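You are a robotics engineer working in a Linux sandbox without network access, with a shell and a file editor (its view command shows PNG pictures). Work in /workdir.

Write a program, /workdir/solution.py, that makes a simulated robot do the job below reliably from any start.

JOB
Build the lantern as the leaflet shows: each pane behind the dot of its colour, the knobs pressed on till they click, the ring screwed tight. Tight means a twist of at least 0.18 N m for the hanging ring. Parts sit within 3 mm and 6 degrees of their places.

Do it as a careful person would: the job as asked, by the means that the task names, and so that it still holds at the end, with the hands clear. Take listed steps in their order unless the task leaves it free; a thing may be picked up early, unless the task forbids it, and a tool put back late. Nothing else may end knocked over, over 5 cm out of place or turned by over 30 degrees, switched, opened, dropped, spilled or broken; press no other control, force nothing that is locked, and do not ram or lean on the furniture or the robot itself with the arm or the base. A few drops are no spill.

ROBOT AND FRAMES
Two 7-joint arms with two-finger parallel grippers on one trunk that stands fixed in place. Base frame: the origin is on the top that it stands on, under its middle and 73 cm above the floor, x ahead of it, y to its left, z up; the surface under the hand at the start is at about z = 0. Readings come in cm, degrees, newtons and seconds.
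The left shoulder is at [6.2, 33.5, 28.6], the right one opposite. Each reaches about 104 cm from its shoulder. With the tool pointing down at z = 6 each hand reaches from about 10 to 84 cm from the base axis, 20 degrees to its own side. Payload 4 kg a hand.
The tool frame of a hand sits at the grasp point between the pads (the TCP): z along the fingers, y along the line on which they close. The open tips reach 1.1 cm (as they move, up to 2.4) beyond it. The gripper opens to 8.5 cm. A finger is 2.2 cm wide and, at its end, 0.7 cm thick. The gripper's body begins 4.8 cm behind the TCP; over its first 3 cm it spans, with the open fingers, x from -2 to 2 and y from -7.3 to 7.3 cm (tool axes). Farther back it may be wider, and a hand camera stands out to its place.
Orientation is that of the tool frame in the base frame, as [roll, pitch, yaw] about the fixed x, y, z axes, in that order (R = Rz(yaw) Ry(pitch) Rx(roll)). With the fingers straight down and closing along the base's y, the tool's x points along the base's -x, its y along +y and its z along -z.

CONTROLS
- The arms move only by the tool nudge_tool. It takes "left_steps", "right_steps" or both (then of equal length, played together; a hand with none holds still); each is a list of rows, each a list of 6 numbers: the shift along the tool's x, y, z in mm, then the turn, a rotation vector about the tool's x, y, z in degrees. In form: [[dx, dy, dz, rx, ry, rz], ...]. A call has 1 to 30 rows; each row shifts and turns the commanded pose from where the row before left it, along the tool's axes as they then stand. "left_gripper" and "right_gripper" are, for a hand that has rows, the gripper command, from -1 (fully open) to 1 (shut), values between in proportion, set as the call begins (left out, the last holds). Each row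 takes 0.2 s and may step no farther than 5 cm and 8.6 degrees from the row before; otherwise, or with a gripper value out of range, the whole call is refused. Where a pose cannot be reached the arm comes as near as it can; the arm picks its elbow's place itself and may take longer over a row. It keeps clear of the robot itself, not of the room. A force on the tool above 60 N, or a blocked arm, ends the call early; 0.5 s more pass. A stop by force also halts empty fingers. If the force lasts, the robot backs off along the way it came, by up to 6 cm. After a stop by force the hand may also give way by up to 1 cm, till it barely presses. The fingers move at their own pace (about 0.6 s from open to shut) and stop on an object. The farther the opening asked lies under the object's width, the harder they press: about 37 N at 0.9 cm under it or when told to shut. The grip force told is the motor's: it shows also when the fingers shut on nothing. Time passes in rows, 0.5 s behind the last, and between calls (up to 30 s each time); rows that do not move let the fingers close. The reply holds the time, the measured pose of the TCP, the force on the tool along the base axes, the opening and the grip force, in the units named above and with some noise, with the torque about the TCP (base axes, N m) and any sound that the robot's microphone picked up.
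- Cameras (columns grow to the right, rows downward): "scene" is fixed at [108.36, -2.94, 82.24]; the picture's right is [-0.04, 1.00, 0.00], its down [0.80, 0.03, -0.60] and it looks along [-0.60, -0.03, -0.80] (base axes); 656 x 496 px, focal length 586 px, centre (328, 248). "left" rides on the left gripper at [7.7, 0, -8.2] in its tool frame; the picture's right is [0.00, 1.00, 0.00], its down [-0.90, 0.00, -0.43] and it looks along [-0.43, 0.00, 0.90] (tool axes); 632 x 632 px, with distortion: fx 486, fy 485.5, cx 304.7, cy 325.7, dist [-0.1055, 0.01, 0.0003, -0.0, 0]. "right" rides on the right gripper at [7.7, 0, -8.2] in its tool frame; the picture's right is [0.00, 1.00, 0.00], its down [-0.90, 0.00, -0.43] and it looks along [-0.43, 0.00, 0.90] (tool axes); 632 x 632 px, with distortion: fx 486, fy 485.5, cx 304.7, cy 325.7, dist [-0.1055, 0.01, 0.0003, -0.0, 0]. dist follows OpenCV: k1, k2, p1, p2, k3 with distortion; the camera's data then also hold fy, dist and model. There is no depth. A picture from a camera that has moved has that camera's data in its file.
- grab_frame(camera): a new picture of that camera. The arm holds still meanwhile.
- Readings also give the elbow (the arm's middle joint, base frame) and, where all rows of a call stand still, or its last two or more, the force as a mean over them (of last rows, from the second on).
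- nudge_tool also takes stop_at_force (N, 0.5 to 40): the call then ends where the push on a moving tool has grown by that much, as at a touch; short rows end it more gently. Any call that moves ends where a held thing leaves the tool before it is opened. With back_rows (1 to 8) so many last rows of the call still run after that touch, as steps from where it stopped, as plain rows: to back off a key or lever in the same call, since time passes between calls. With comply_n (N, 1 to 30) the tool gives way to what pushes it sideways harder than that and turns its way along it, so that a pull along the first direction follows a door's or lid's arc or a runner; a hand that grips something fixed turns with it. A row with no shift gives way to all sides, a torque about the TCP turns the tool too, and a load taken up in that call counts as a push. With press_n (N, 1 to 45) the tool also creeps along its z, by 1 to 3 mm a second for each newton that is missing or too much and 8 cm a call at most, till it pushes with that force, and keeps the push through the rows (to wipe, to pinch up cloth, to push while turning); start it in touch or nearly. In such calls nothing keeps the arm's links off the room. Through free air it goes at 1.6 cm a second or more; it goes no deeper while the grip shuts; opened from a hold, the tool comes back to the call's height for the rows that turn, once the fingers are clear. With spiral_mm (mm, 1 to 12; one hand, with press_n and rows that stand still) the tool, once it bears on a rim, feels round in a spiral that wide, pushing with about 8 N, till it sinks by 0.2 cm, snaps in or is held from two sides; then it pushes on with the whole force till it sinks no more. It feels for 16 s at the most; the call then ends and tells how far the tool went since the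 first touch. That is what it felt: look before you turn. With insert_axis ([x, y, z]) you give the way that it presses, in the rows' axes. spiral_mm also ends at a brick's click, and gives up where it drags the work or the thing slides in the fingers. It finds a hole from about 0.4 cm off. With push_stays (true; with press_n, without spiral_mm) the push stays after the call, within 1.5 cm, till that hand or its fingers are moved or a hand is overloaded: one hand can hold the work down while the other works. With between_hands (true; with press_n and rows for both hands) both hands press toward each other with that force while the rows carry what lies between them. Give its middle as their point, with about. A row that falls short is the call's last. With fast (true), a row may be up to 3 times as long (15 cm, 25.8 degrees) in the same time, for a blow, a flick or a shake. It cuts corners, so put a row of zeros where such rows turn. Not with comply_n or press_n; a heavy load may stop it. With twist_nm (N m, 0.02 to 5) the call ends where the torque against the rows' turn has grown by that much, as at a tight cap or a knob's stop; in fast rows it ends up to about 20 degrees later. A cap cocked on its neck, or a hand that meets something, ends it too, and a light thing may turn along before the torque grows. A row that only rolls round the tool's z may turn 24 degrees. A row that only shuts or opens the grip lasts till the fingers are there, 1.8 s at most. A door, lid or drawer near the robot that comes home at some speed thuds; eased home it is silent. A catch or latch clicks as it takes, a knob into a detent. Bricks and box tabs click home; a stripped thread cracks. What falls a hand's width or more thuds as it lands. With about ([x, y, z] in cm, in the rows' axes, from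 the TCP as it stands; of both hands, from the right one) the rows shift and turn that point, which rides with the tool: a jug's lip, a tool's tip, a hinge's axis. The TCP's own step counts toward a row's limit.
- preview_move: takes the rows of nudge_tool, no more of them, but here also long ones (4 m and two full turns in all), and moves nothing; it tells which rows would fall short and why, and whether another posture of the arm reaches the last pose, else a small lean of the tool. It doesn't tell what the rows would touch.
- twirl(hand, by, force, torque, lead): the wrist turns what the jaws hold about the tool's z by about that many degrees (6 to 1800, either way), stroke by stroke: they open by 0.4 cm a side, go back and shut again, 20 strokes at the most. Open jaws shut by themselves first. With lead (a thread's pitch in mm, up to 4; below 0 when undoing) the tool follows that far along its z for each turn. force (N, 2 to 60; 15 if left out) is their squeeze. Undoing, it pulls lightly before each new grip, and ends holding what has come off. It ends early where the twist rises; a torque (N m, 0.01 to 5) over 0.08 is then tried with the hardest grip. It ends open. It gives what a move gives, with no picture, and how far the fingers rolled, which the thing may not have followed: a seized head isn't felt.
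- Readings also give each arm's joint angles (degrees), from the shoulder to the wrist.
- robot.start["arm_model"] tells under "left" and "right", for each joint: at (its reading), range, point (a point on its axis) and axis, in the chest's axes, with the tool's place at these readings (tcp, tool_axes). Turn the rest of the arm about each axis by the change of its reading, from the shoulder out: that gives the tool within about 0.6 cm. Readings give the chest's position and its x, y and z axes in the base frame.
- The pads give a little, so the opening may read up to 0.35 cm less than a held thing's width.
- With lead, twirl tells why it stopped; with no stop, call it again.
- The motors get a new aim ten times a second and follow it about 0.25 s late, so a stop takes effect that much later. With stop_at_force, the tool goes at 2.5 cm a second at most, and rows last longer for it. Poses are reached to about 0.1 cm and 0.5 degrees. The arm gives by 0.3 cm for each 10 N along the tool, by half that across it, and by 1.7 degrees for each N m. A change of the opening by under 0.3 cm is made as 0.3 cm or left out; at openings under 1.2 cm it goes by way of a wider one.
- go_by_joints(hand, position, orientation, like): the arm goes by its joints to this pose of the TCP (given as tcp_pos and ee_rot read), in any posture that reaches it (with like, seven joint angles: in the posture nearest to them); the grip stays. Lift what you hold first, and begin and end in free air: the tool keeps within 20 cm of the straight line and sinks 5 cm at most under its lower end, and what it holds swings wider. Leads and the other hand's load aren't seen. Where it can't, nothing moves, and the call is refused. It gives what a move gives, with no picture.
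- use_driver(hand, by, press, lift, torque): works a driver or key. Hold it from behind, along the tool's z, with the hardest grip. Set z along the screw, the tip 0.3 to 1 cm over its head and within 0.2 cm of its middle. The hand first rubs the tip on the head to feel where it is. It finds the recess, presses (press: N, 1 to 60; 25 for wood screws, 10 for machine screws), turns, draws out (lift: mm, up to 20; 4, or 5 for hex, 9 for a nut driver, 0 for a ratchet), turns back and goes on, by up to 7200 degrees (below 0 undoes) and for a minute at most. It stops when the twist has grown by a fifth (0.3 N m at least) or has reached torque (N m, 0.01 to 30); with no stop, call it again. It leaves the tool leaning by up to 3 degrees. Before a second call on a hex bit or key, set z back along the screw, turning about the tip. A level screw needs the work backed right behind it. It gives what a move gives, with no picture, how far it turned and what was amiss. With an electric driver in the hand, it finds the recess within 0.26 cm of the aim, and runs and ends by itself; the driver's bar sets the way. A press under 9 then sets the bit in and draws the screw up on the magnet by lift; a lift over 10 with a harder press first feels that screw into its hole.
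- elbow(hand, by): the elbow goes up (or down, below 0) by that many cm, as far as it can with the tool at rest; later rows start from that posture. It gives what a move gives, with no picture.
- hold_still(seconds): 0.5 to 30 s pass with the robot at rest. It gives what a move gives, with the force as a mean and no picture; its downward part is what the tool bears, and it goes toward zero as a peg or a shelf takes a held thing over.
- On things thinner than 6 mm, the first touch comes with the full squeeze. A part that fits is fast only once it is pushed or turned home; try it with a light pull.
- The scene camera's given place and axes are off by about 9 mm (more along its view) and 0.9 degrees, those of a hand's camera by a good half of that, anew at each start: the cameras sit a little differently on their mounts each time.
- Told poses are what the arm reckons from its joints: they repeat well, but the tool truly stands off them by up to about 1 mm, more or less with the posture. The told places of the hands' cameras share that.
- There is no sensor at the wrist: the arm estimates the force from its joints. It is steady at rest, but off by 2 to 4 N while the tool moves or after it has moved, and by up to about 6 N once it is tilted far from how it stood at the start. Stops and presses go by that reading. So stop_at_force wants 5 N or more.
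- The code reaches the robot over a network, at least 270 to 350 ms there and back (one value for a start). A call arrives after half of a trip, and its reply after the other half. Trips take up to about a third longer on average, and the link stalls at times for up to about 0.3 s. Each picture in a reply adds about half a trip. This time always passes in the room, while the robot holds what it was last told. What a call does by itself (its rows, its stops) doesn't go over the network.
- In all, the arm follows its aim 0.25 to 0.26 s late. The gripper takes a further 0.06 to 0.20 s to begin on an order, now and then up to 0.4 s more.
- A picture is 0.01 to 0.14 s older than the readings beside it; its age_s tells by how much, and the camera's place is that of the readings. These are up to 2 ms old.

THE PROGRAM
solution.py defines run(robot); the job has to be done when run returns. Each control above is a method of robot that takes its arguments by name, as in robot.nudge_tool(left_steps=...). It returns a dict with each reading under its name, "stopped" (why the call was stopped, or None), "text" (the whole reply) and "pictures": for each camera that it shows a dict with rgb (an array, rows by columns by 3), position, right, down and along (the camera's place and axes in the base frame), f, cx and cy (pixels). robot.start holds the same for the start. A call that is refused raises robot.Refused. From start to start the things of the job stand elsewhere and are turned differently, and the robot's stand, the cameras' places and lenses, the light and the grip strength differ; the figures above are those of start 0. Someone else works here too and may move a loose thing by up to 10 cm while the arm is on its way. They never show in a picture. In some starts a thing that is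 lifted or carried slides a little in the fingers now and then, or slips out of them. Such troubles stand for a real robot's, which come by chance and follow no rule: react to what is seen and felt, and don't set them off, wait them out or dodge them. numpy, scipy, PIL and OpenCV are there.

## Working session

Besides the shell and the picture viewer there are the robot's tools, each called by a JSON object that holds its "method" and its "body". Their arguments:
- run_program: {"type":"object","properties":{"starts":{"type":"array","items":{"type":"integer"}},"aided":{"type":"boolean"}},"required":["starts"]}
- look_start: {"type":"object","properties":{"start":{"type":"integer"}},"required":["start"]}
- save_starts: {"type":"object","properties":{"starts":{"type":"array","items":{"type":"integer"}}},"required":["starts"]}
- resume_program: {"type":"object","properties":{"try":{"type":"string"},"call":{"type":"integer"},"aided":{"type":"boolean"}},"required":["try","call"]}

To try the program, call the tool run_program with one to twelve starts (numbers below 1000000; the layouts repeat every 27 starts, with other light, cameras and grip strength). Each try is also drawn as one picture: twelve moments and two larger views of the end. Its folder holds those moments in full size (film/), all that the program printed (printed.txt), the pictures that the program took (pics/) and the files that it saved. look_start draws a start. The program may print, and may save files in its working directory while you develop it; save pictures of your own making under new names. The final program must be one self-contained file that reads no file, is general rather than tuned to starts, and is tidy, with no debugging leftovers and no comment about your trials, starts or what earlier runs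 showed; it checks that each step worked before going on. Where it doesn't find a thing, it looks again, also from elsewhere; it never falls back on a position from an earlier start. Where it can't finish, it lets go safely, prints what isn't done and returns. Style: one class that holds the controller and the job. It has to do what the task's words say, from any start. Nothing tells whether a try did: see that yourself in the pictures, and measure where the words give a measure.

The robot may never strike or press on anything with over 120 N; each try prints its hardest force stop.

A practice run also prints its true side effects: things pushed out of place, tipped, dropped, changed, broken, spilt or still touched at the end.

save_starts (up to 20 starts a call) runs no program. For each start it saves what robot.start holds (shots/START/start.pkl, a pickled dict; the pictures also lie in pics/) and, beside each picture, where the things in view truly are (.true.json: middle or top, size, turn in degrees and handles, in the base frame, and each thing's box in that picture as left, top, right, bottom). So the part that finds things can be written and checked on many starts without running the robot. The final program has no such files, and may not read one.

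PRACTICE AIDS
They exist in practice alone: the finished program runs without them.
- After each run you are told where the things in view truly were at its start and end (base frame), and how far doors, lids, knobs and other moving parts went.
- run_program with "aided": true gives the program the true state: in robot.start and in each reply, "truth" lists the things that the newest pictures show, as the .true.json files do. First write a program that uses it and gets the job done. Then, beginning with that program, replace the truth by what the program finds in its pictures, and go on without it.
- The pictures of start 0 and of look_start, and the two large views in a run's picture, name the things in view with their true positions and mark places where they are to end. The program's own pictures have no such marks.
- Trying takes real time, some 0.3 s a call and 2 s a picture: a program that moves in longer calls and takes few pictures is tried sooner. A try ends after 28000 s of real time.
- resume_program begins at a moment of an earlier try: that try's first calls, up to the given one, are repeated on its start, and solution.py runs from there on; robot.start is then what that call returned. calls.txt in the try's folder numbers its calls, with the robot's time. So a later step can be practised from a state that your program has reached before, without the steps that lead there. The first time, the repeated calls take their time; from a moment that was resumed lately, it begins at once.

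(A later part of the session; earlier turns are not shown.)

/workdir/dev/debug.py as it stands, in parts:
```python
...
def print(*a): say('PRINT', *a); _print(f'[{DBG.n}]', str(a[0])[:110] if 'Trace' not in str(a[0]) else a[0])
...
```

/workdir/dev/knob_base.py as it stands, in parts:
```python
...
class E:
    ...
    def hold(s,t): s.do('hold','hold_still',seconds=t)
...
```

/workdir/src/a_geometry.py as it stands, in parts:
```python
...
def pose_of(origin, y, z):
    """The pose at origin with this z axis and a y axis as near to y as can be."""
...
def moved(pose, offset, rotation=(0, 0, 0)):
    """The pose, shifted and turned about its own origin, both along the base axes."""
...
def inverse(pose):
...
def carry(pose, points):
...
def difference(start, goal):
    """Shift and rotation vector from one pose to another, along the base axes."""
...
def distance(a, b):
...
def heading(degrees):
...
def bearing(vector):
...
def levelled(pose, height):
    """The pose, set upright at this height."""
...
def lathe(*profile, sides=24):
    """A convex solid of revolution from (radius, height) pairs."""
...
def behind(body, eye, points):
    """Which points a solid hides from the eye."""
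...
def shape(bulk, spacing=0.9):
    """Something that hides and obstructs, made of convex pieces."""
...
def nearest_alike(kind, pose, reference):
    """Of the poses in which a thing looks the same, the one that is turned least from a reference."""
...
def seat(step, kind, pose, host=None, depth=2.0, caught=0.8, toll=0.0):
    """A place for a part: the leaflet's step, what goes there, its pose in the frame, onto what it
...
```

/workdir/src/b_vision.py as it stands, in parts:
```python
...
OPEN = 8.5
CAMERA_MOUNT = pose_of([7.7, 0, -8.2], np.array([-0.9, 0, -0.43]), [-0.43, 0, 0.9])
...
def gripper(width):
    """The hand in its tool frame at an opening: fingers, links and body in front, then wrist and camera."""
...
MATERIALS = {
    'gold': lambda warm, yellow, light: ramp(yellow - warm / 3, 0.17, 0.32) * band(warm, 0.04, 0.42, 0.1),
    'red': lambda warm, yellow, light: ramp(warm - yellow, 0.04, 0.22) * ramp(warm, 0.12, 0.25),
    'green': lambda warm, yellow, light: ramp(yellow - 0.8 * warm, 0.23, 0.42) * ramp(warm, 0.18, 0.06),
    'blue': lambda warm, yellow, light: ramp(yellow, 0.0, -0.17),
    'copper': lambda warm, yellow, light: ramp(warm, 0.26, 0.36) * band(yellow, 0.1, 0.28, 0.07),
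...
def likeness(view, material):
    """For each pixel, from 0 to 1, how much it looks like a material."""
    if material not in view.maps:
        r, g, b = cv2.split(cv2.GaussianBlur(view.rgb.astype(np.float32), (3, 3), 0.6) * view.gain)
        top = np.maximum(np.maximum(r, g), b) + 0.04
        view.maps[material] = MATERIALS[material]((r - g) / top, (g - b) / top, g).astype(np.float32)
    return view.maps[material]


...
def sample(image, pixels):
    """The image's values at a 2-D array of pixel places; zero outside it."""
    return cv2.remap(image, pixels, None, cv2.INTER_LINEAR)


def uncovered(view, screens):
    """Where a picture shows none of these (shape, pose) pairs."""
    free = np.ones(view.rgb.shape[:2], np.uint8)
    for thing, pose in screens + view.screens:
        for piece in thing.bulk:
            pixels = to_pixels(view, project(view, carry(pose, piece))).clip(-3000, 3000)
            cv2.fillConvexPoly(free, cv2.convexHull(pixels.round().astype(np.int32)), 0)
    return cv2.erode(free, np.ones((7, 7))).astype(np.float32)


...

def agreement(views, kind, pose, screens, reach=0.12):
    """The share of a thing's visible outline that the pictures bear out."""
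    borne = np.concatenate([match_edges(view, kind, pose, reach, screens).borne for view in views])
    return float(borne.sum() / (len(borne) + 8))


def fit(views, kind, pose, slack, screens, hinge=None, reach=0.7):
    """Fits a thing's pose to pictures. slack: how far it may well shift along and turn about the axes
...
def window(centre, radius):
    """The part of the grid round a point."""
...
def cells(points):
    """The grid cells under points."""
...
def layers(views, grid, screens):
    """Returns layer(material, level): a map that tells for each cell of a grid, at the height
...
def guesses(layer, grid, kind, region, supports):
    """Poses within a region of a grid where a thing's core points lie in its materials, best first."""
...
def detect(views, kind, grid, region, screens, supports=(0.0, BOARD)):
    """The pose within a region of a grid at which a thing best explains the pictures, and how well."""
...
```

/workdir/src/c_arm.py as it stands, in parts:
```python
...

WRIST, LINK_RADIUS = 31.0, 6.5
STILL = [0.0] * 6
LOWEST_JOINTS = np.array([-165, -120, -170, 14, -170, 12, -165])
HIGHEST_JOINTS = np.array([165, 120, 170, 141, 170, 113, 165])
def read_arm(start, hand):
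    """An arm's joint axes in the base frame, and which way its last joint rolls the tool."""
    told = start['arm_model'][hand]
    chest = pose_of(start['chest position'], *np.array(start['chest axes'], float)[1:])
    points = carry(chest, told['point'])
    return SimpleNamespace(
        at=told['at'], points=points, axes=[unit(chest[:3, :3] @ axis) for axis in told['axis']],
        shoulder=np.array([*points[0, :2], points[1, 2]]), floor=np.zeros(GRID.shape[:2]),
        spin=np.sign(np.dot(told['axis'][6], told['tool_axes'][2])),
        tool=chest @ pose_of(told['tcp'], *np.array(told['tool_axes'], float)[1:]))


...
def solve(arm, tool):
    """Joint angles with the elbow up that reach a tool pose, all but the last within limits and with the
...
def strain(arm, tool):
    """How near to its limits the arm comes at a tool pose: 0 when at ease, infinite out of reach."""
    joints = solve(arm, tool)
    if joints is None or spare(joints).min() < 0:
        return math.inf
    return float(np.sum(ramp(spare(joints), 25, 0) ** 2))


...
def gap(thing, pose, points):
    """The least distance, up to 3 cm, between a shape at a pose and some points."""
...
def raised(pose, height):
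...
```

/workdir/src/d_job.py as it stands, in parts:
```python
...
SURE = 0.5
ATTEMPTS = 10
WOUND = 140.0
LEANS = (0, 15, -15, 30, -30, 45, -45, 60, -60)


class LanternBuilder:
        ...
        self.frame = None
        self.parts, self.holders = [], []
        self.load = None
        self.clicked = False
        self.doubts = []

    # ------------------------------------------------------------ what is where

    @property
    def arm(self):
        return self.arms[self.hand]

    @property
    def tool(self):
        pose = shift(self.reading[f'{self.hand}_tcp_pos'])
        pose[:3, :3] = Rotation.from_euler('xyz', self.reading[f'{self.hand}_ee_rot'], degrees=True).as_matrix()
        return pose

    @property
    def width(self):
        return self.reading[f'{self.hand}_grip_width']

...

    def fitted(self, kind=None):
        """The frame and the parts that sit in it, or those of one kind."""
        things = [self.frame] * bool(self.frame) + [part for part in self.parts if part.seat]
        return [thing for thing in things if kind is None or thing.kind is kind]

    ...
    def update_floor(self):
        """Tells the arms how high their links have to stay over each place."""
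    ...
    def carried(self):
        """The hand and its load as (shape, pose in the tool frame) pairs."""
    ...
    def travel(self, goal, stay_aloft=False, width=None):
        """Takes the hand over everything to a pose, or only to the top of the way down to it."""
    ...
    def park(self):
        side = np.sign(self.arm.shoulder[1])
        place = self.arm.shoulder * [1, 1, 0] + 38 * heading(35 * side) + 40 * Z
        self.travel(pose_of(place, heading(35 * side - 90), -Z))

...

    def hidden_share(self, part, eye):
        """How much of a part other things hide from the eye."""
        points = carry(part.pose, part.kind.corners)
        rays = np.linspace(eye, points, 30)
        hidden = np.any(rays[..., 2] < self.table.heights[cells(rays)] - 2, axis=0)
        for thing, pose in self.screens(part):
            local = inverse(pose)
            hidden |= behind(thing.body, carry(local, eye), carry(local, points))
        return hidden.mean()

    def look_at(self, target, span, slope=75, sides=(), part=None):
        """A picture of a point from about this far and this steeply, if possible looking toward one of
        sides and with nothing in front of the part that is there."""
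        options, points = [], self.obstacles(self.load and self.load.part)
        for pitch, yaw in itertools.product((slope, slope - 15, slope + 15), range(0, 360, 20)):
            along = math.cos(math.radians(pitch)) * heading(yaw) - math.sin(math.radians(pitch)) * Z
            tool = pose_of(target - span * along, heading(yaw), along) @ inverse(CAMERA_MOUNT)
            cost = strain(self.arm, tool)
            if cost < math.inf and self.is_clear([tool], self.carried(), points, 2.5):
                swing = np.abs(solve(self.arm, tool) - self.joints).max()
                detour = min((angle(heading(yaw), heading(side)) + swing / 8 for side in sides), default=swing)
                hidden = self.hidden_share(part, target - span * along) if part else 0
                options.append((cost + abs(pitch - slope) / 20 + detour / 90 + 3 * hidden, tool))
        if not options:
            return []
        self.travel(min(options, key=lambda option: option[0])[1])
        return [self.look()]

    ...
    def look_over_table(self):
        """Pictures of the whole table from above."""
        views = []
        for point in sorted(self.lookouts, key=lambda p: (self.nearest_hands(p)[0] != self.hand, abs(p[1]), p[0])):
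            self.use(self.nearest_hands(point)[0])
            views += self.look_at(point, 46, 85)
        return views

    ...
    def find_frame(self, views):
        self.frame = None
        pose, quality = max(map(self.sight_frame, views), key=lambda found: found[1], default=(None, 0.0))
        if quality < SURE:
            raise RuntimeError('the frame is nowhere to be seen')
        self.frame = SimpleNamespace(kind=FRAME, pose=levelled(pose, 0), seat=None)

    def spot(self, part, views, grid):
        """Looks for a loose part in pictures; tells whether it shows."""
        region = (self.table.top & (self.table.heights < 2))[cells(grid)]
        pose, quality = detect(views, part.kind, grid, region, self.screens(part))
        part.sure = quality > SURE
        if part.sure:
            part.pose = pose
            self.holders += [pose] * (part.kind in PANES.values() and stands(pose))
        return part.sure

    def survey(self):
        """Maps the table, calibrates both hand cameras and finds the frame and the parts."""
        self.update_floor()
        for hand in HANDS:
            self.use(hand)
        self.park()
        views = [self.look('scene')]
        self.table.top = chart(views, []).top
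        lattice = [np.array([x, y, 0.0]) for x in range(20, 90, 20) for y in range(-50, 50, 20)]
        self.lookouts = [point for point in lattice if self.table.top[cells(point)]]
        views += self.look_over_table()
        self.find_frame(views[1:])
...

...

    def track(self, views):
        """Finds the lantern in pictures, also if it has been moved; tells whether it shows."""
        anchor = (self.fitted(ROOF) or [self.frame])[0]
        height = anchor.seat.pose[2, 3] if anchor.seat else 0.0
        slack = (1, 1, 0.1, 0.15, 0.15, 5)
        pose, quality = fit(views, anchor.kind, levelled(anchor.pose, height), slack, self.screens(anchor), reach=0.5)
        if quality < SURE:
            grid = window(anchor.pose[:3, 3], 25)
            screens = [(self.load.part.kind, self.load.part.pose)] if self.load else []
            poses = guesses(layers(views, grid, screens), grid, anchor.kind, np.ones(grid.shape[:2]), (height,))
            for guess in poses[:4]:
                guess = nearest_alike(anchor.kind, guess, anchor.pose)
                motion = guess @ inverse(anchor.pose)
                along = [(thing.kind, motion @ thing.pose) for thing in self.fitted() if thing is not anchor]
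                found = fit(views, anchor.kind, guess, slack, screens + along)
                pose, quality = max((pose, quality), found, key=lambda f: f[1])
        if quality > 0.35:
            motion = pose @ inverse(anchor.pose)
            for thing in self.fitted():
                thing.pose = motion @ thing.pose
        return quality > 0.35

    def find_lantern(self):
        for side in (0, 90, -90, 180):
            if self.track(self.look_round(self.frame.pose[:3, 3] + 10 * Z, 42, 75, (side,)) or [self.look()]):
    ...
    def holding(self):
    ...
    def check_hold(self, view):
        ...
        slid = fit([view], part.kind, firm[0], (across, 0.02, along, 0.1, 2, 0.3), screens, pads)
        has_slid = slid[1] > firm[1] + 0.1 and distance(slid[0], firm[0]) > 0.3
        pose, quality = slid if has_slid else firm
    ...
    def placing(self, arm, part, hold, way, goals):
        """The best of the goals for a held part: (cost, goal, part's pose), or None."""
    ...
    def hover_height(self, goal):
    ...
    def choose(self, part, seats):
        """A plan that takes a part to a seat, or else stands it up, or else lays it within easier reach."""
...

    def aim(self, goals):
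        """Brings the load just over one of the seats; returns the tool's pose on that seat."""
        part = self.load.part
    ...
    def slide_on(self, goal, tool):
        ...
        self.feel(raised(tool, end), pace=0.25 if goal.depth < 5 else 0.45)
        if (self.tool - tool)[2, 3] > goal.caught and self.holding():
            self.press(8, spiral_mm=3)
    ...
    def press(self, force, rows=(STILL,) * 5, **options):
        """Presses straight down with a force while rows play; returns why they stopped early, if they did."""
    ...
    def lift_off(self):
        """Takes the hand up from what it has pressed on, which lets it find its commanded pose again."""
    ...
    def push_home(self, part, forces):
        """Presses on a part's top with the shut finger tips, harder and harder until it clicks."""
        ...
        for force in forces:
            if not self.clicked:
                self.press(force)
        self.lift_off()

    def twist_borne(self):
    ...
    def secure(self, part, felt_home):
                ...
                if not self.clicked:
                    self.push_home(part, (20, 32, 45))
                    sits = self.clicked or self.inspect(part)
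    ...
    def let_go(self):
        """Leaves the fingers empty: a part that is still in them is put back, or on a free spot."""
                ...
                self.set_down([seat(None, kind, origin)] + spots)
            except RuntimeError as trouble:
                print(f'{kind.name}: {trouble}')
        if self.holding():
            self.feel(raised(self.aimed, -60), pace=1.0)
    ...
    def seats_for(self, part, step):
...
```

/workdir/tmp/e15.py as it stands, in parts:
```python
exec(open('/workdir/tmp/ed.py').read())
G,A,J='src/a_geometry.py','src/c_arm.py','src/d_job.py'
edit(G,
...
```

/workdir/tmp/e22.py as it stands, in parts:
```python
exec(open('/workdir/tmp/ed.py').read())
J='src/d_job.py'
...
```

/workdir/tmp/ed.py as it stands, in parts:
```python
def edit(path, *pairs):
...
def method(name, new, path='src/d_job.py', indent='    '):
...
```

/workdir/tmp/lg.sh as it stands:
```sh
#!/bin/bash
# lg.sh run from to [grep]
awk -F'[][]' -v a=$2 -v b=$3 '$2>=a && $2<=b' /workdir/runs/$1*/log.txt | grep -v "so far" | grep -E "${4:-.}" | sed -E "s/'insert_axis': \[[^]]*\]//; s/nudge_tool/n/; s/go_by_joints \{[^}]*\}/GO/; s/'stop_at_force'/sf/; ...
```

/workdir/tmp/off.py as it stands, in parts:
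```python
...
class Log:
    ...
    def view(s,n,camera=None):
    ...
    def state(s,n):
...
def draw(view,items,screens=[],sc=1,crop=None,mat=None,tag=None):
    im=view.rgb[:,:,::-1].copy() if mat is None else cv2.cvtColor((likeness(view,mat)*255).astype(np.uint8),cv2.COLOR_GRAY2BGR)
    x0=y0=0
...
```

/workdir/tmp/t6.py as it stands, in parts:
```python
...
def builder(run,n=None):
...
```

View /workdir/tmp/s.png

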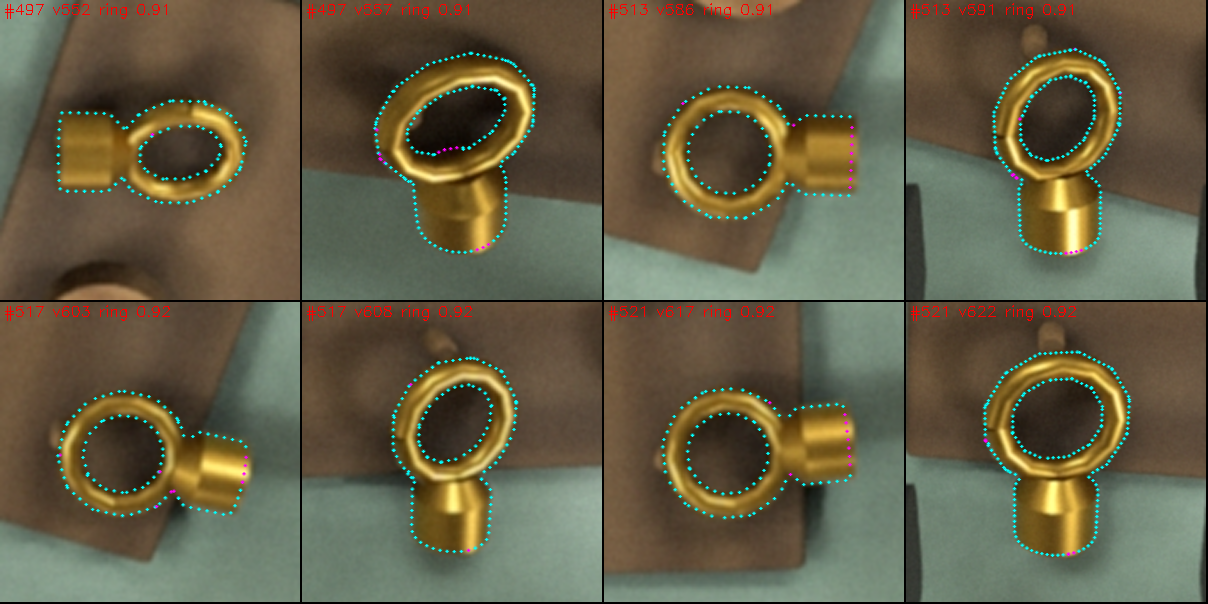

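```bash
cd /workdir && W=190 tmp/lg.sh 015_start30 62 100 'PRINT|= |GO|stopped|TEXT' | head -24; for r in 37 43; do grep -h -B2 "held thing left" runs/015_start$r/log.txt | sed -E "s/nudge_tool/n/; s/ +/ /g; s/, / /g" | cut -c1-150 | head -3; done; grep -h "held thing left" runs/014*/log.txt | grep -v PRINT | sed -E "s/nudge_tool/n/; s/ +/ /g; s/, / /g" | cut -c1-120; python - <<'EOF'
import cv2,glob
fs=sorted(glob.glob('/workdir/runs/015_start30/pics/*.png'))
a=cv2.imread('/workdir/start0/pics/000_scene.png'); b=cv2.imread(fs[-1]); b=cv2.resize(b,(496,496))
cv2.imwrite('/workdir/tmp/s.png',cv2.hconcat([a,b]))
EOF
```

```text
[71] = take candlestick width 2.69 hold [-0.05 0. 8.04] 
[72] n {} t 183.7 [48.67 7.46 21.9] [-179.8 0.0 -165.1] F [-1.0 -1.1 -1.6] T [0.07 -0.14 -0.01] w 1.68 stopped in row 6 (left hand): the held thing left the tool; the commanded pose is now t
[72] PRINT candlestick: a move was cut short: stopped in row 6 (left hand): the held thing left the tool; the commanded pose is now the measured one
[72] = let_go 
[82] = spot candlestick True (48.46 0.37 1.87 tilt 90.0 yaw -87.9 ax -178) q 0.84 
[82] = search candlestick 
[82] = plan candlestick None 
[82] = plan candlestick None 
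[82] = plan candlestick None 
[82] = plan candlestick None 
[82] = plan candlestick None 
[82] = plan candlestick None 
[82] PRINT candlestick: it cannot be grasped
[82] = let_go 
[88] = spot candlestick True (48.46 0.36 1.88 tilt 90.0 yaw -88.0 ax -178) q 0.82 
[88] = search candlestick 
[88] = plan candlestick None 
[88] = plan candlestick None 
[88] = plan candlestick None 
[88] = plan candlestick None 
[88] = plan candlestick None 
[88] = plan candlestick None 
[88] PRINT candlestick: it cannot be grasped
[88] = let_go 
[189] n {'stop_at_force': 10} t 497.7 [64.17 -34.32 16.36] [-179.8 0.0 -45.0] F [1.0 0.0 -3.2] T [-0.07 0.12 0.09] w 0.27 
[189] = take blue pane width 0.27 hold [ 0.04 0.04 12.6 ] [0.3s cpu sim 497.7 real 1564]
[190] n {} t 499.5 [64.16 -34.27 22.52] [-179.8 0.0 -45.0] F [0.7 -0.2 -3.9] T [0.14 -0.02 0.17] w 0.0 stopped in row 4 (right hand): the held thing l
[114] n {'stop_at_force': 10} t 397.3 [61.63 3.24 11.07] [179.8 0.2 -134.9] F [0.9 -0.2 -2.1] T [0.03 0.12 0.13] w 2.69 
[114] = take candlestick width 2.69 hold [ 0.02 -0.02 8.03] [0.4s cpu sim 397.3 real 1361]
[115] n {} t 399.1 [61.57 3.28 18.22] [179.9 0.2 -134.9] F [1.2 -0.2 -1.0] T [-0.03 0.03 0.0] w 1.68 stopped in row 4 (left hand): the held thing left
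[72] n {} t 205.8 [42.64 32.33 25.47] [-176.5 -5.1 -120.4] F [1.6 1.4 -0.9] T [-0.29 0.36 0.07] w 2.11 stopped in row 9 
[104] n {'stop_at_force': 10} t 288.7 [82.99 -18.0 6.66] [-179.9 -14.8 7.0] F [0.4 -1.0 0.3] T [0.09 0.16 -0.06] w 1.15 
```

View /workdir/tmp/s.png

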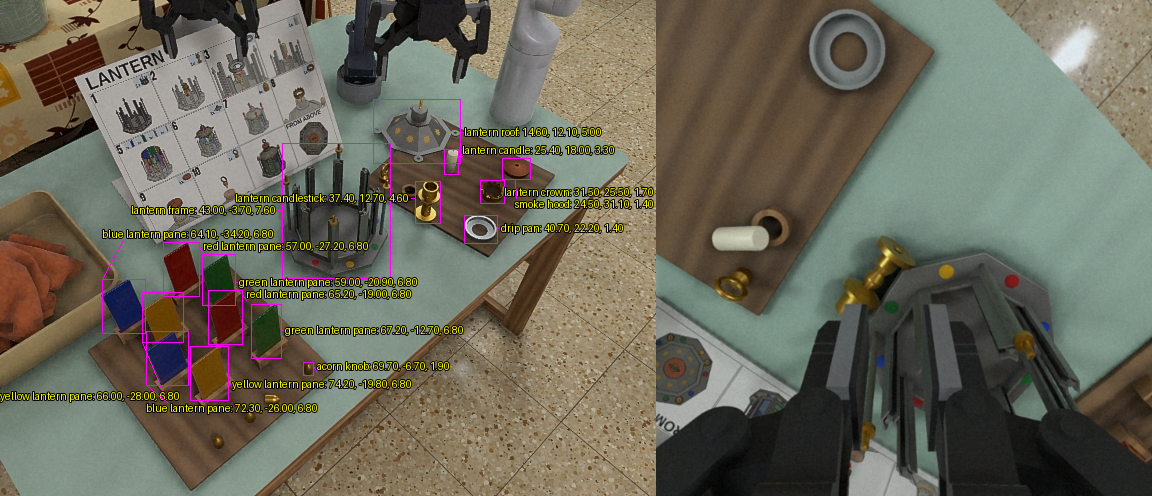

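```bash
cd /workdir && W=170 tmp/lg.sh 015_start29 358 384 'PRINT|= |stopped|TEXT' | head -16; echo; W=170 tmp/lg.sh 015_start43 415 470 'PRINT|= |fit#|TEXT' | head -30; echo; W=170 tmp/lg.sh 015_start37 190 260 'PRINT|= (spot|take|plan|set_down|install|sits)|TEXT' | head -14
```

```text
[358] = sits roof True (47.80 -9.90 13.86 tilt 0.1 yaw -44.7 ax 171) q 0.80 views 1 off [-0.01 -0.02 -0.01] 
[358] = install roof 
[358] = plan knob None 
[358] = plan knob None 
[358] = plan knob cost 4.64 right h 1.15 hold [-0.6 0. 2.75] axis [ 0.87 0. -0.5 ] 
[374] = take knob width 1.48 hold [-0.54 0. 2.72] 
[374] PRINT knob: there is no room to put it down
[382] = slide_on knob short [0.06 0.01 0.09] 
[384] = set_down 
[384] = let_go 
[384] = plan knob cost 3.89 right h 0.95 hold [-0.08 0. 2.85] axis [-0.71 0. -0.71] 

[415] = slide_on yellow pane short [ 0.02 -0.08 -0.11] 
[418] fit#442 frame v[418] q 0.84 d [-0.04 0.01 -0.03] [0. 0. 0.1] -> (46.33 -2.88 -0.03 tilt 0.0 yaw 175.1 ax -87)
[418] fit#443 yellow pane v[418] q 0.87 d [ 0.01 -0.01 0. ] [0.4 0.3 0.6] -> (43.51 -8.34 1.77 tilt 0.5 yaw 152.9 ax -50)
[418] = sits yellow pane True (43.51 -8.34 1.77 tilt 0.5 yaw 152.9 ax -50) q 0.87 views 1 off [ 0.01 -0.01 0. ] 
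[418] = install yellow pane 
[418] = plan roof cost 1.20 left h 5.2 hold [ 1.35 -0. 6.37] axis [-0.26 0. -0.97] 
[423] fit#444 roof v[423] q 0.81 d [-0. -0.02 -0.02] [ 0.1 -0.1 -0.1] -> (20.19 19.44 0.74 tilt 0.2 yaw 44.9 ax -140)
[423] fit#445 roof v[423] q 0.81 d [ 0.01 0. -0.05] [ 0. -0. -0.] -> (20.19 19.44 0.75 tilt 0.0 yaw 44.8 ax -136)
[427] fit#446 roof v[423 427] q 0.76 d [-0.05 0.02 -0. ] [-0.4 -0.1 0.1] -> (20.14 19.46 0.74 tilt 0.4 yaw 44.9 ax 103)
[427] fit#447 roof v[423 427] q 0.75 d [ 0. -0.01 -0.04] [-0. -0. -0.] -> (20.14 19.46 0.76 tilt 0.0 yaw 44.8 ax 100)
[431] = take roof width 3.2 hold [1.33 0. 6.46] 
[434] fit#448 roof v[434] q 0.54 d [-0. -0.01 -0. ] [-0. -0. -0.1] -> (45.86 -8.66 21.20 tilt 0.2 yaw 175.1 ax -69)
[434] fit#449 roof v[434] q 0.66 d [-0.05 0. 0.01] [-0. 0.1 -0.1] -> (45.86 -8.71 21.19 tilt 0.3 yaw 175.2 ax -75)
[434] fit#450 frame v[434] q 0.00 d [0. 0. 0.] [0. 0. 0.] -> (46.33 -2.88 0.00 tilt 0.0 yaw 175.1 ax 0)
[434] fit#451 frame v[434] q 0.00 d [0. 0. 0.] [0. 0. 0.] -> (44.80 -4.00 0.00 tilt 0.0 yaw 180.0 ax 0)
[434] fit#452 frame v[434] q 0.00 d [0. 0. 0.] [0. 0. 0.] -> (48.00 -4.40 0.00 tilt 0.0 yaw 171.0 ax 0)
[434] fit#453 frame v[434] q 0.00 d [0. 0. 0.] [0. 0. 0.] -> (44.80 -3.60 0.00 tilt 0.0 yaw -177.0 ax 0)
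[434] fit#454 frame v[434] q 0.00 d [0. 0. 0.] [0. 0. 0.] -> (48.40 -4.40 0.00 tilt 0.0 yaw 168.0 ax 0)
[436] fit#455 frame v[436] q 0.00 d [0. 0. 0.] [0. 0. 0.] -> (46.33 -2.88 0.00 tilt 0.0 yaw 175.1 ax 0)
[436] fit#456 frame v[436] q 0.46 d [0.12 0.02 0.01] [-0. -0. 2.6] -> (62.52 -8.38 0.01 tilt 0.0 yaw 134.6 ax 138)
[436] fit#457 frame v[436] q 0.23 d [-0.16 0.41 -0.01] [-0. -0. -1.7] -> (63.84 -12.39 -0.01 tilt 0.0 yaw 160.3 ax 161)
[436] fit#458 frame v[436] q 0.25 d [-0.37 0.47 -0.01] [ 0. -0. -1.7] -> (63.63 -11.93 -0.01 tilt 0.0 yaw 157.3 ax -138)
[436] fit#459 frame v[436] q 0.47 d [0.12 0.02 0.01] [-0. -0. -0.3] -> (62.52 -8.38 0.01 tilt 0.0 yaw 134.7 ax 137)
[436] = find_lantern 
[436] PRINT roof: its seat cannot be reached
[439] fit#460 roof v[439] q 0.66 d [-0. 0.06 -0. ] [-0.1 -0. 0.1] -> (20.06 19.45 3.73 tilt 0.2 yaw 44.8 ax 42)
[439] fit#461 roof v[439] q 0.77 d [-0.04 -0. 0.01] [ 0. 0.2 -0.1] -> (20.03 19.48 3.73 tilt 0.2 yaw 44.9 ax 89)
[441] = slide_on roof short [-0.05 0.02 0. ] 
[443] = set_down 
[443] = let_go 

[190] PRINT blue pane: a move was cut short: stopped in row 4 (right hand): the held thing left the tool; the commanded pose is now the measured one
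[200] = spot blue pane True (64.18 -34.29 0.77 tilt 0.0 yaw 135.5 ax 174) q 0.94 
[200] = plan blue pane cost 0.71 right h 11.0 hold [ 0. -0. 12.62] axis [-0. -0. -1.] 
[211] = take blue pane width 0.27 hold [-0.02 0. 12.56] 
[222] = sits blue pane True (43.54 3.58 1.72 tilt 0.3 yaw 118.9 ax -27) q 0.87 views 1 off [-0.07 -0.06 -0. ] 
[222] = install blue pane 
[222] = plan yellow pane cost 0.71 right h 11.0 hold [-0. 0. 12.62] axis [-0. 0. -1.] 
[234] = take yellow pane width 0.27 hold [-0.02 0.01 12.61] 
[245] = sits yellow pane True (52.00 1.21 1.68 tilt 0.5 yaw 28.4 ax 20) q 0.81 views 1 off [ 0.04 0.01 -0. ] 
[245] = install yellow pane 
[245] = plan red pane cost 0.96 right h 11.0 hold [ 0. 0. 12.62] axis [-0. 0. -1.] 
[257] = take red pane width 0.27 hold [-0.05 0. 12.62] 
```

```bash
cd /workdir && cat tmp/t6.py tmp/ed.py; cat tmp/mock.py | head -70
```

```text
exec(open('/workdir/tmp/off.py').read())
def builder(run,n=None):
    L=Log(run); n=n or min(int(f.split('_')[-1][:-2]) for f in glob.glob(L.dir+'/**/state_*',recursive=True)); st=L.state(n); b=LanternBuilder.__new__(LanternBuilder)
    def thing(d): return SimpleNamespace(**{'tries':0, **d, 'kind': KINDS[d['kind']], **{k: None if d.get(k) is None else SEATS[d[k]] for k in ('seat','goal')}})
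    vars(b).update(st['d']); b.frame = thing(st['frame']); b.parts = [thing(p) for p in st['parts']]; b.load = None
    s=int(L.dir.split('start')[-1]); f=f'/workdir/shots/{s}/start.pkl'
    if not hasattr(b.arms['left'],'spin'):
        start=pickle.load(open(f,'rb')); b.arms={h:read_arm(start,h) for h in HANDS}
    b.update_floor(); b.log=L
    return b
def trial(b,part,goals):
    for i in range(4):
        t=time.time(); b.update_floor(); p0=part.pose
        try: r=b.choose(part,goals)
        except RuntimeError as e: print('  '*i+part.kind.name,desc(part.pose),'FAIL','%.1fs'%(time.time()-t)); return goals[0]
        c,g,pose=b.placing(b.arms[r.hand],part,r.hold,r.way,r.goals); tool=part.pose@inverse(r.hold); t2=pose@inverse(r.hold)
        print('  '*i+part.kind.name,desc(part.pose),f'cost {r.cost:.2f} (place {c:.2f}) {r.hand} h {r.way.height} w {r.way.width} aside {carry(r.hold,r.way.height*Z)[0]:.2f} lean {180-tilt(tool):.0f}->{180-tilt(t2):.0f} to {"seat" if g.host else "stand" if stands(pose) else "lie"}','j7 %.0f'%solve(b.arms[r.hand],t2)[6] if part.kind is RING else '','%.1fs'%(time.time()-t),flush=True)
        if g.host: return g
        part.pose=settled(part.kind,pose)
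    return goals[0]
def dry(b,steps=range(2,11)):
    for step in range(2,11):
        while waiting := [part for part in b.parts if not part.seat and b.seats_for(part, step)]:
            part=min(waiting,key=b.turn_of); g=trial(b,part,b.seats_for(part,step)) if step in steps and part.pose is not None else b.seats_for(part,step)[0]
            part.seat=part.goal=g; part.pose=b.place_of(g)
if __name__=='__main__':
    for r in sys.argv[2:]: print('==',r); dry(builder(r),eval(sys.argv[1]))
def edit(path, *pairs):
    p='/workdir/'+path; s=open(p).read()
    for a,b in zip(pairs[::2],pairs[1::2]):
        assert s.count(a)==1, (s.count(a), a)
        s=s.replace(a,b)
    open(p,'w').write(s)
def method(name, new, path='src/d_job.py', indent='    '):
    "replace a def (method or function) by new text"
    import re
    p='/workdir/'+path; s=open(p).read()
    m=re.search(r'^'+indent+r'def '+name+r'\(.*?(?=^'+(indent+r'(?:def |@|# ---)|^\S' if indent else r'(?!\s|$)')+r'|\Z)', s, re.S|re.M)
    assert m, name
    old=m.group(0); tail=old[len(old.rstrip('\n')):]
    s=s[:m.start()]+(new.strip('\n')+tail if new.strip() else '')+s[m.end():]
    open(p,'w').write(s)
exec(open('/workdir/tmp/t6.py').read().split("if __name__")[0])
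class Mock:
    class Refused(Exception): pass
    def __init__(s,b):
        s.b=b; s.T={h:pose_of(b.arms[h].shoulder*[1,1,0]+38*heading(35*g)+40*Z,heading(35*g-90),-Z) for h,g in (('left',1),('right',-1))}; s.w={h:8.5 for h in HANDS}; s.n=0; s.t=0; s.turn=0; s.target=None
    def rd(s,stopped=None,text=''):
        r=dict(stopped=stopped,text=text,time_s=s.t); s.n+=1
        for h in HANDS:
            T=s.T[h]; a=SimpleNamespace(**{**vars(s.b.arms[h]),'floor':np.zeros(GRID.shape[:2])}); j=solve(a,T)
            if j is None: print('   !! unreachable',h,desc(T)); j=np.zeros(7)
            r.update({h+'_tcp_pos':T[:3,3].tolist(),h+'_ee_rot':Rotation.from_matrix(T[:3,:3]).as_euler('xyz',degrees=True).tolist(),h+'_grip_width':s.w[h],h+'_joint angles':j.tolist(),h+'_wrist_torque':[0,0,.4*(s.turn>2200 and s.w[h]<1)]})
        return r
    def nudge_tool(s,**a):
        h='left' if 'left_steps' in a else 'right'; rows=a[h+'_steps']; json.dumps(a); assert 1<=len(rows)<=30
        if h+'_gripper' in a: s.w[h]=max((1-a[h+'_gripper'])/2*8.5, s.target or 0)
        for r in rows:
            assert np.linalg.norm(r[:3])<=50 and (np.linalg.norm(r[3:])<=8.6 or not any(r[:5]) and abs(r[5])<=24),r
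            s.T[h]=s.T[h]@shift(np.array(r[:3])/10)@turn(r[3:]); s.t+=.2
            if 'press_n' in a: s.turn+=r[5]
            if 'twist_nm' in a and s.turn>2200: return s.rd('torque')
        s.t+=1
        return s.rd(text='heard: snap\n' if a.get('press_n',0)>30 else '')
    def go_by_joints(s,**a):
        json.dumps(a); T=shift(a['position']); T[:3,:3]=Rotation.from_euler('xyz',a['orientation'],degrees=True).as_matrix(); s.T[a['hand']]=T; s.t+=3; return s.rd()
    def hold_still(s,seconds): s.t+=1; return s.rd()
b=builder(sys.argv[1]); m=b.robot=Mock(b); b.reading=m.rd(); b.aimed=b.tool; b.clicked=False; b.doubts=[]
b.search=lambda part:setattr(part,"sure",True); b.survey=lambda:None; b.look=lambda:1; b.refine=lambda part,views:part.pose; b.check_hold=lambda v:None; b.track=lambda v:True
def fit(views,kind,pose,*a,**k): return pose, 0.9-0.01*pose[2,3]
g0=b.grasp
def grasp(way,tool): m.target=way.width; return g0(way,tool)
b.grasp=grasp
r0=b.release
def release(): m.target=None; r0()
b.release=release
i0=b.install
def install(part,seats): i0(part,seats); print(part.kind.name,bool(part.seat),m.n,round(m.t),flush=True)
b.install=install
s0=b.slide_on; fails=[2,9,10]; cnt=[0]
def slide_on(goal,tool):
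    cnt[0]+=1
    if cnt[0] in fails and goal.host: raise RuntimeError('test')
    return s0(goal,tool)+(0.5 if cnt[0] in (4,5) else 0)
b.slide_on=slide_on
b.run()
```

```bash
cd /workdir && cat > tmp/v2.py <<'EOF'
exec(open('/workdir/tmp/off.py').read())
import collections
D=collections.defaultdict(list)
for d in sorted(glob.glob('/workdir/runs/015_start*')):
    if not os.path.exists(d+'/log.pkl'): continue
    F=pickle.load(open(d+'/log.pkl','rb'))['fits']
    for i,f in enumerate(F):
        if f['slack'][0]==0.002:
            g=F[i+1]; k=f['kind'].split()[-1]; dd=distance(f['out'],g['out']); D[k].append((f['q'],g['q'],dd))
            if g['q']>f['q']+.1 and dd>.2: print(d[-7:],i,k,'%.2f %.2f %.2f'%(f['q'],g['q'],dd),np.round(difference(f['out'],g['out'])[1],1))
for k,v in D.items(): v=np.array(v); print(k,len(v),'firm',np.percentile(v[:,0],[0,10,50]).round(2),'slid',np.percentile(v[:,1],[0,10,50]).round(2))
EOF
python tmp/v2.py
```

```text
start28 281 candlestick 0.48 0.93 0.26 [ 0.7  0.  -0. ]
start28 458 knob 0.64 0.77 0.32 [ 0.1 -1.  -0. ]
start28 486 knob 0.17 0.69 0.80 [0.2 0.6 0. ]
start28 518 knob 0.44 0.67 0.23 [-0.6  0.5 -0. ]
start28 561 ring 0.24 0.35 0.37 [-6.2 -0.2  0. ]
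start29 275 candlestick 0.59 0.88 0.21 [ 1.5 -0.   0. ]
start29 425 knob 0.60 0.75 0.24 [ 0.6  0.5 -0. ]
start29 431 knob 0.57 0.76 0.23 [ 0.1  0.  -0. ]
start29 434 knob 0.65 0.81 0.26 [ 0.2  0.1 -0.1]
start37 443 roof 0.22 0.66 0.38 [ 0.  -0.5  0.5]
start39 413 knob 0.52 0.70 0.21 [0.9 0.  0. ]
start43 284 candlestick 0.70 0.91 0.21 [0.2 0.2 0.1]
start43 310 candlestick 0.31 0.92 0.22 [ 0.5 -0.9 -0.3]
start43 497 knob 0.27 0.39 0.26 [ 0.1  0.1 -0.1]
start43 520 knob 0.38 0.72 0.21 [-0.   0.1  0. ]
start53 303 candlestick 0.28 0.89 0.23 [ 0.4 -0.8 -0.3]
candlestick 19 firm [0.28 0.45 0.63] slid [0.59 0.67 0.85]
pan 12 firm [0.41 0.67 0.84] slid [0.69 0.85 0.9 ]
candle 12 firm [0.21 0.34 0.52] slid [0.23 0.5  0.58]
pane 96 firm [0.35 0.51 0.83] slid [0.18 0.55 0.85]
roof 17 firm [0.22 0.42 0.65] slid [0.47 0.61 0.73]
knob 48 firm [0.17 0.41 0.6 ] slid [0.39 0.57 0.7 ]
crown 10 firm [0.44 0.51 0.66] slid [0.45 0.59 0.72]
hood 8 firm [0.34 0.38 0.68] slid [0.74 0.75 0.87]
ring 12 firm [0.24 0.27 0.47] slid [0.29 0.35 0.56]
```

```bash
cd /workdir && cp -r src tmp/src_bak_015 && cat > tmp/p1.py <<'EOF'
exec(open('/workdir/tmp/ed.py').read())
edit('src/b_vision.py',
'''    """For each pixel, from 0 to 1, how much it looks like a material."""''',
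'''    """For each pixel, from 0 to 255, how much it looks like a material."""''',
'''MATERIALS[material]((r - g) / top, (g - b) / top, g).astype(np.float32)''',
'''(255 * MATERIALS[material]((r - g) / top, (g - b) / top, g)).astype(np.uint8)''',
'''    """The image's values at a 2-D array of pixel places; zero outside it."""
    return cv2.remap(image, pixels, None, cv2.INTER_LINEAR)''',
'''    """The image's values, scaled to 1, at a 2-D array of pixel places; zero outside it."""
    return cv2.remap(image, pixels, None, cv2.INTER_LINEAR) / np.float32(255)''',
'''    free = np.ones(view.rgb.shape[:2], np.uint8)''','''    free = np.full(view.rgb.shape[:2], 255, np.uint8)''',
'''    return cv2.erode(free, np.ones((7, 7))).astype(np.float32)''','''    return cv2.erode(free, np.ones((7, 7)))''',
'''def agreement(views, kind, pose, screens, reach=0.12):
    """The share of a thing's visible outline that the pictures bear out."""''',
'''def agreement(views, kind, pose, screens, reach=0.12, doubt=8):
    """The share of a thing's visible outline that the pictures bear out; so many points are counted
    against it in any case."""''',
'''(len(borne) + 8))''','''(len(borne) + doubt))''')
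edit('src/c_arm.py',
'''WRIST, LINK_RADIUS = 31.0, 6.5
''','''WRIST, LINK_RADIUS = 31.0, 6.5
COLUMN = lathe(*[(7.5, height) for height in range(0, 60, 3)], sides=16)
''',
'''    """An arm's joint axes in the base frame, and which way its last joint rolls the tool."""''',
'''    """An arm's joint axes in the base frame, which way its last joint rolls the tool, and points on the
    columns that carry the arms."""''',
'''        spin=np.sign(''','''        columns=np.vstack([COLUMN + points[0] * [1, side, 0] for side in (1, -1)]),
        spin=np.sign(''',
'''    joints = solve(arm, tool)
    if joints is None or spare''','''    joints = solve(arm, tool) if gap(gripper(OPEN / 2), tool, arm.columns) > 2.5 else None
    if joints is None or spare''')
edit('src/d_job.py',
'''ATTEMPTS = 10
''','''ATTEMPTS = 14
''',
'''LEANS = (0, 15, -15, 30, -30, 45, -45, 60, -60)
''','''LEANS = (0, 15, -15, 30, -30, 45, -45, 60, -60)
TROUBLES = (RuntimeError, ValueError, cv2.error)
''',
'''38 * heading(35 * side) + 40 * Z
        self.travel(pose_of(place, heading(35 * side - 90), -Z))''','''33 * heading(42 * side) + 40 * Z
        self.travel(pose_of(place, heading(42 * side - 90), -Z))''',
'''                hidden = self.hidden_share(part, target - span * along) if part else 0
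''','''                hidden = 1 - self.shown(part, tool) if part else 0
''',
'''pose=levelled(pose, 0), seat=None)''','''pose=levelled(pose, 0), seat=None, sure=True)''',
'''        pose, quality = detect(views, part.kind, grid, region, self.screens(part))
''','''        pose, quality = detect(views, part.kind, grid, region, self.screens(part)) if views else (None, 0.0)
''',
'''        has_slid = slid[1] > firm[1] + 0.1 and''','''        has_slid = slid[1] > max(firm[1] + 0.1, 0.55) and''',
'''        if (self.tool - tool)[2, 3] > goal.caught and self.holding():''',
'''        if (self.tool - tool)[2, 3] > min(goal.caught, goal.depth - 0.13) and self.holding():''',
'''            if not self.clicked:
                self.press(force)
        self.lift_off()
''','''            self.press_straight(force)
        self.lift_off()

    def press_straight(self, force):
        """Presses down until something clicks. The arm bends under the load, so the hand steps aside from
        whatever pushes it sideways."""
        rows = [STILL] * 4
        for _ in range(5):
            if not self.clicked:
                self.press(force, rows)
                aside = heading(bearing(self.reading[f'{self.hand}_ft_force'])) @ self.tool[:3, :3]
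                rows = [(1.5 * aside).tolist() + STILL[3:]] + [STILL] * 3
''',
'''self.push_home(part, (20, 32, 45))''','''self.push_home(part, (24, 34, 44))''',
'''            views = []
            lookouts = [moved(hover, 4 * Z - back * hover[:3, 0] * [1, 1, 0]) for back in (6, 3, 0)]
            self.travel(next((at for at in lookouts if strain(self.arm, at) < math.inf), hover), stay_aloft=True)
''','''            views = []
            self.travel(self.lookout(hover), stay_aloft=True)
''',
'''    def aim(self, goals):
''','''    def lookout(self, hover):
        """A pose near one over the lantern from which the camera sees the lantern past the load."""
        poses = [moved(hover, height * Z - back * hover[:3, 0] * [1, 1, 0])
                 for height in (4, 9) for back in (6, 3, 9, 0, -3, 12)]
        return max([pose for pose in poses if strain(self.arm, pose) < math.inf] + [hover],
                   key=lambda pose: min(self.shown(self.anchor, pose), 0.3))

    def aim(self, goals):
''',
'''    def fitted(self, kind=None):''','''    @property
    def anchor(self):
        """The part by which the lantern is found in pictures."""
        return (self.fitted(ROOF) or [self.frame])[0]

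    def fitted(self, kind=None):''',
'''                except RuntimeError as trouble:
                    print(f'{part.kind.name}: {trouble}')
                    self.let_go()''','''                except TROUBLES as trouble:
                    print(f'{part.kind.name}: {trouble}')
                    self.let_go()''',
'''        self.update_floor()
        felt_home =''','''        self.update_floor()
        if not self.frame.sure:
            self.find_lantern()
        felt_home =''')
method('hidden_share','''
    def shown(self, thing, tool):
        """The share of a thing that the hand's camera would see with the tool at a pose."""
        camera, points = tool @ CAMERA_MOUNT, carry(thing.pose, [point for _, point in thing.kind.core])
        rays, local = np.linspace(camera[:3, 3], points, 30), carry(inverse(camera), points)
        hidden = np.abs(local[:, :2]).max(axis=1) > 0.62 * local[:, 2]
        hidden |= np.any(rays[..., 2] < self.table.heights[cells(rays)] - 2, axis=0)
        riders = [(gripper(self.width).front, np.eye(4))] + self.carried()[1:]
        others = self.screens(thing, self.load and self.load.part)
        for screen, pose in others + [(rider, tool @ hold) for rider, hold in riders]:
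            hidden |= behind(screen.body, carry(inverse(pose), camera[:3, 3]), carry(inverse(pose), points))
        return 1 - hidden.mean()
''')
method('screens','''
    def screens(self, *but):
        """The known things as (shape, pose) pairs."""
        if self.load:
            self.load.part.pose = self.tool @ self.load.hold
        things = [thing for thing in [self.frame, *self.parts] if thing and all(thing is not other for other in but)]
        return ([(thing.kind, thing.pose) for thing in things if thing.pose is not None]
                + [(HOLDER, pose) for pose in self.holders])
''')
method('track','''
    def track(self, views):
        """Finds the lantern in pictures, also if it has been moved; tells whether it shows."""
        anchor, slack = self.anchor, (1, 1, 0.1, 0.15, 0.15, 5)
        height = anchor.seat.pose[2, 3] if anchor.seat else 0.0
        pose, quality = fit(views, anchor.kind, levelled(anchor.pose, height), slack, self.screens(anchor), reach=0.5)
        if quality < SURE:
            grid = window(anchor.pose[:3, 3], 25)
            screens = [(self.load.part.kind, self.load.part.pose)] if self.load else []
            region = np.linalg.norm((grid - anchor.pose[:3, 3])[..., :2], axis=-1) < 13
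            for guess in guesses(layers(views, grid, screens), grid, anchor.kind, region, (height,))[:4]:
                guess = nearest_alike(anchor.kind, guess, anchor.pose)
                motion = guess @ inverse(anchor.pose)
                along = screens + [(thing.kind, motion @ thing.pose) for thing in self.fitted() if thing is not anchor]
                guess = fit(views, anchor.kind, guess, slack, along)[0]
                found = guess, agreement(views, anchor.kind, guess, along, doubt=60)
                pose, quality = max((pose, quality), found, key=lambda f: f[1])
        self.frame.sure = quality > 0.35
        if self.frame.sure:
            motion = pose @ inverse(anchor.pose)
            for thing in self.fitted():
                thing.pose = motion @ thing.pose
        return self.frame.sure
''')
EOF
python tmp/p1.py && sed -i "s/cv2.cvtColor((likeness(view,mat)\*255).astype(np.uint8),/cv2.cvtColor(likeness(view,mat),/" tmp/off.py && python - <<'EOF'
exec(open('/workdir/tmp/ed.py').read())
edit('tmp/t6.py',"    b.update_floor(); b.log=L","""    for a in b.arms.values(): a.columns=np.vstack([COLUMN + a.points[0] * [1, side, 0] for side in (1, -1)])
    b.frame.sure=True
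    b.update_floor(); b.log=L""")
EOF
cat > tmp/v3.py <<'EOF'
exec(open('/workdir/tmp/t6.py').read().split("if __name__")[0])
for run,n,vn in (('015_start53',None,426),('015_start43',418,434),('015_start29',None,None),('015_start39',None,None)):
    L=Log(run); ns=sorted(int(f.split('_')[-1][:-2]) for f in glob.glob(L.dir+'/state_*'))
    n=next(n for n in ns if sum(p['seat'] is not None for p in L.state(n)['parts'])==11)
    b=builder(run,n); part=next(p for p in b.parts if p.kind is ROOF); seats=b.seats_for(part,6); r=b.choose(part,seats); b.hand=r.hand
    c,g,pose=b.placing(b.arm,part,r.hold,r.way,seats); hover=raised(pose@inverse(r.hold),b.hover_height(g))
    b.reading={b.hand+'_tcp_pos':hover[:3,3],b.hand+'_ee_rot':Rotation.from_matrix(hover[:3,:3]).as_euler('xyz',degrees=True),b.hand+'_grip_width':3.2}
    b.load=SimpleNamespace(part=part,hold=r.hold)
    print(run,r.hold[:3,2].round(2),[[round(12*b.shown(b.frame,moved(hover,h*Z-k*hover[:3,0]*[1,1,0]))) for k in (-6,-3,0,3,6,9,12)] for h in (0,4,9)], (b.lookout(hover)-hover)[:3,3].round(1),'low',[round(12*b.shown(b.frame,raised(pose@inverse(r.hold),h))) for h in (2.3,)])
EOF
python tmp/v3.py
```

```text
015_start53 [-0.26 -0.   -0.97] [[0, 2, 4, 0, 0, 0, 2], [0, 2, 4, 0, 0, 0, 2], [1, 5, 3, 0, 0, 1, 1]] [0. 0. 4.] low [4]
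015_start43 [-0.26  0.   -0.97] [[0, 2, 4, 0, 0, 0, 2], [0, 2, 4, 0, 0, 0, 2], [2, 6, 4, 0, 0, 2, 2]] [0. 0. 4.] low [4]
015_start29 [-0.  0. -1.] [[1, 0, 2, 2, 2, 1, 1], [0, 0, 2, 2, 1, 1, 1], [0, 0, 4, 5, 1, 1, 2]] [-1.1 -2.8  9. ] low [2]
015_start39 [-0.26  0.   -0.97] [[1, 1, 4, 1, 1, 1, 0], [0, 3, 1, 1, 1, 1, 0], [1, 3, 1, 0, 1, 0, 1]] [0. 0. 0.] low [3]
```

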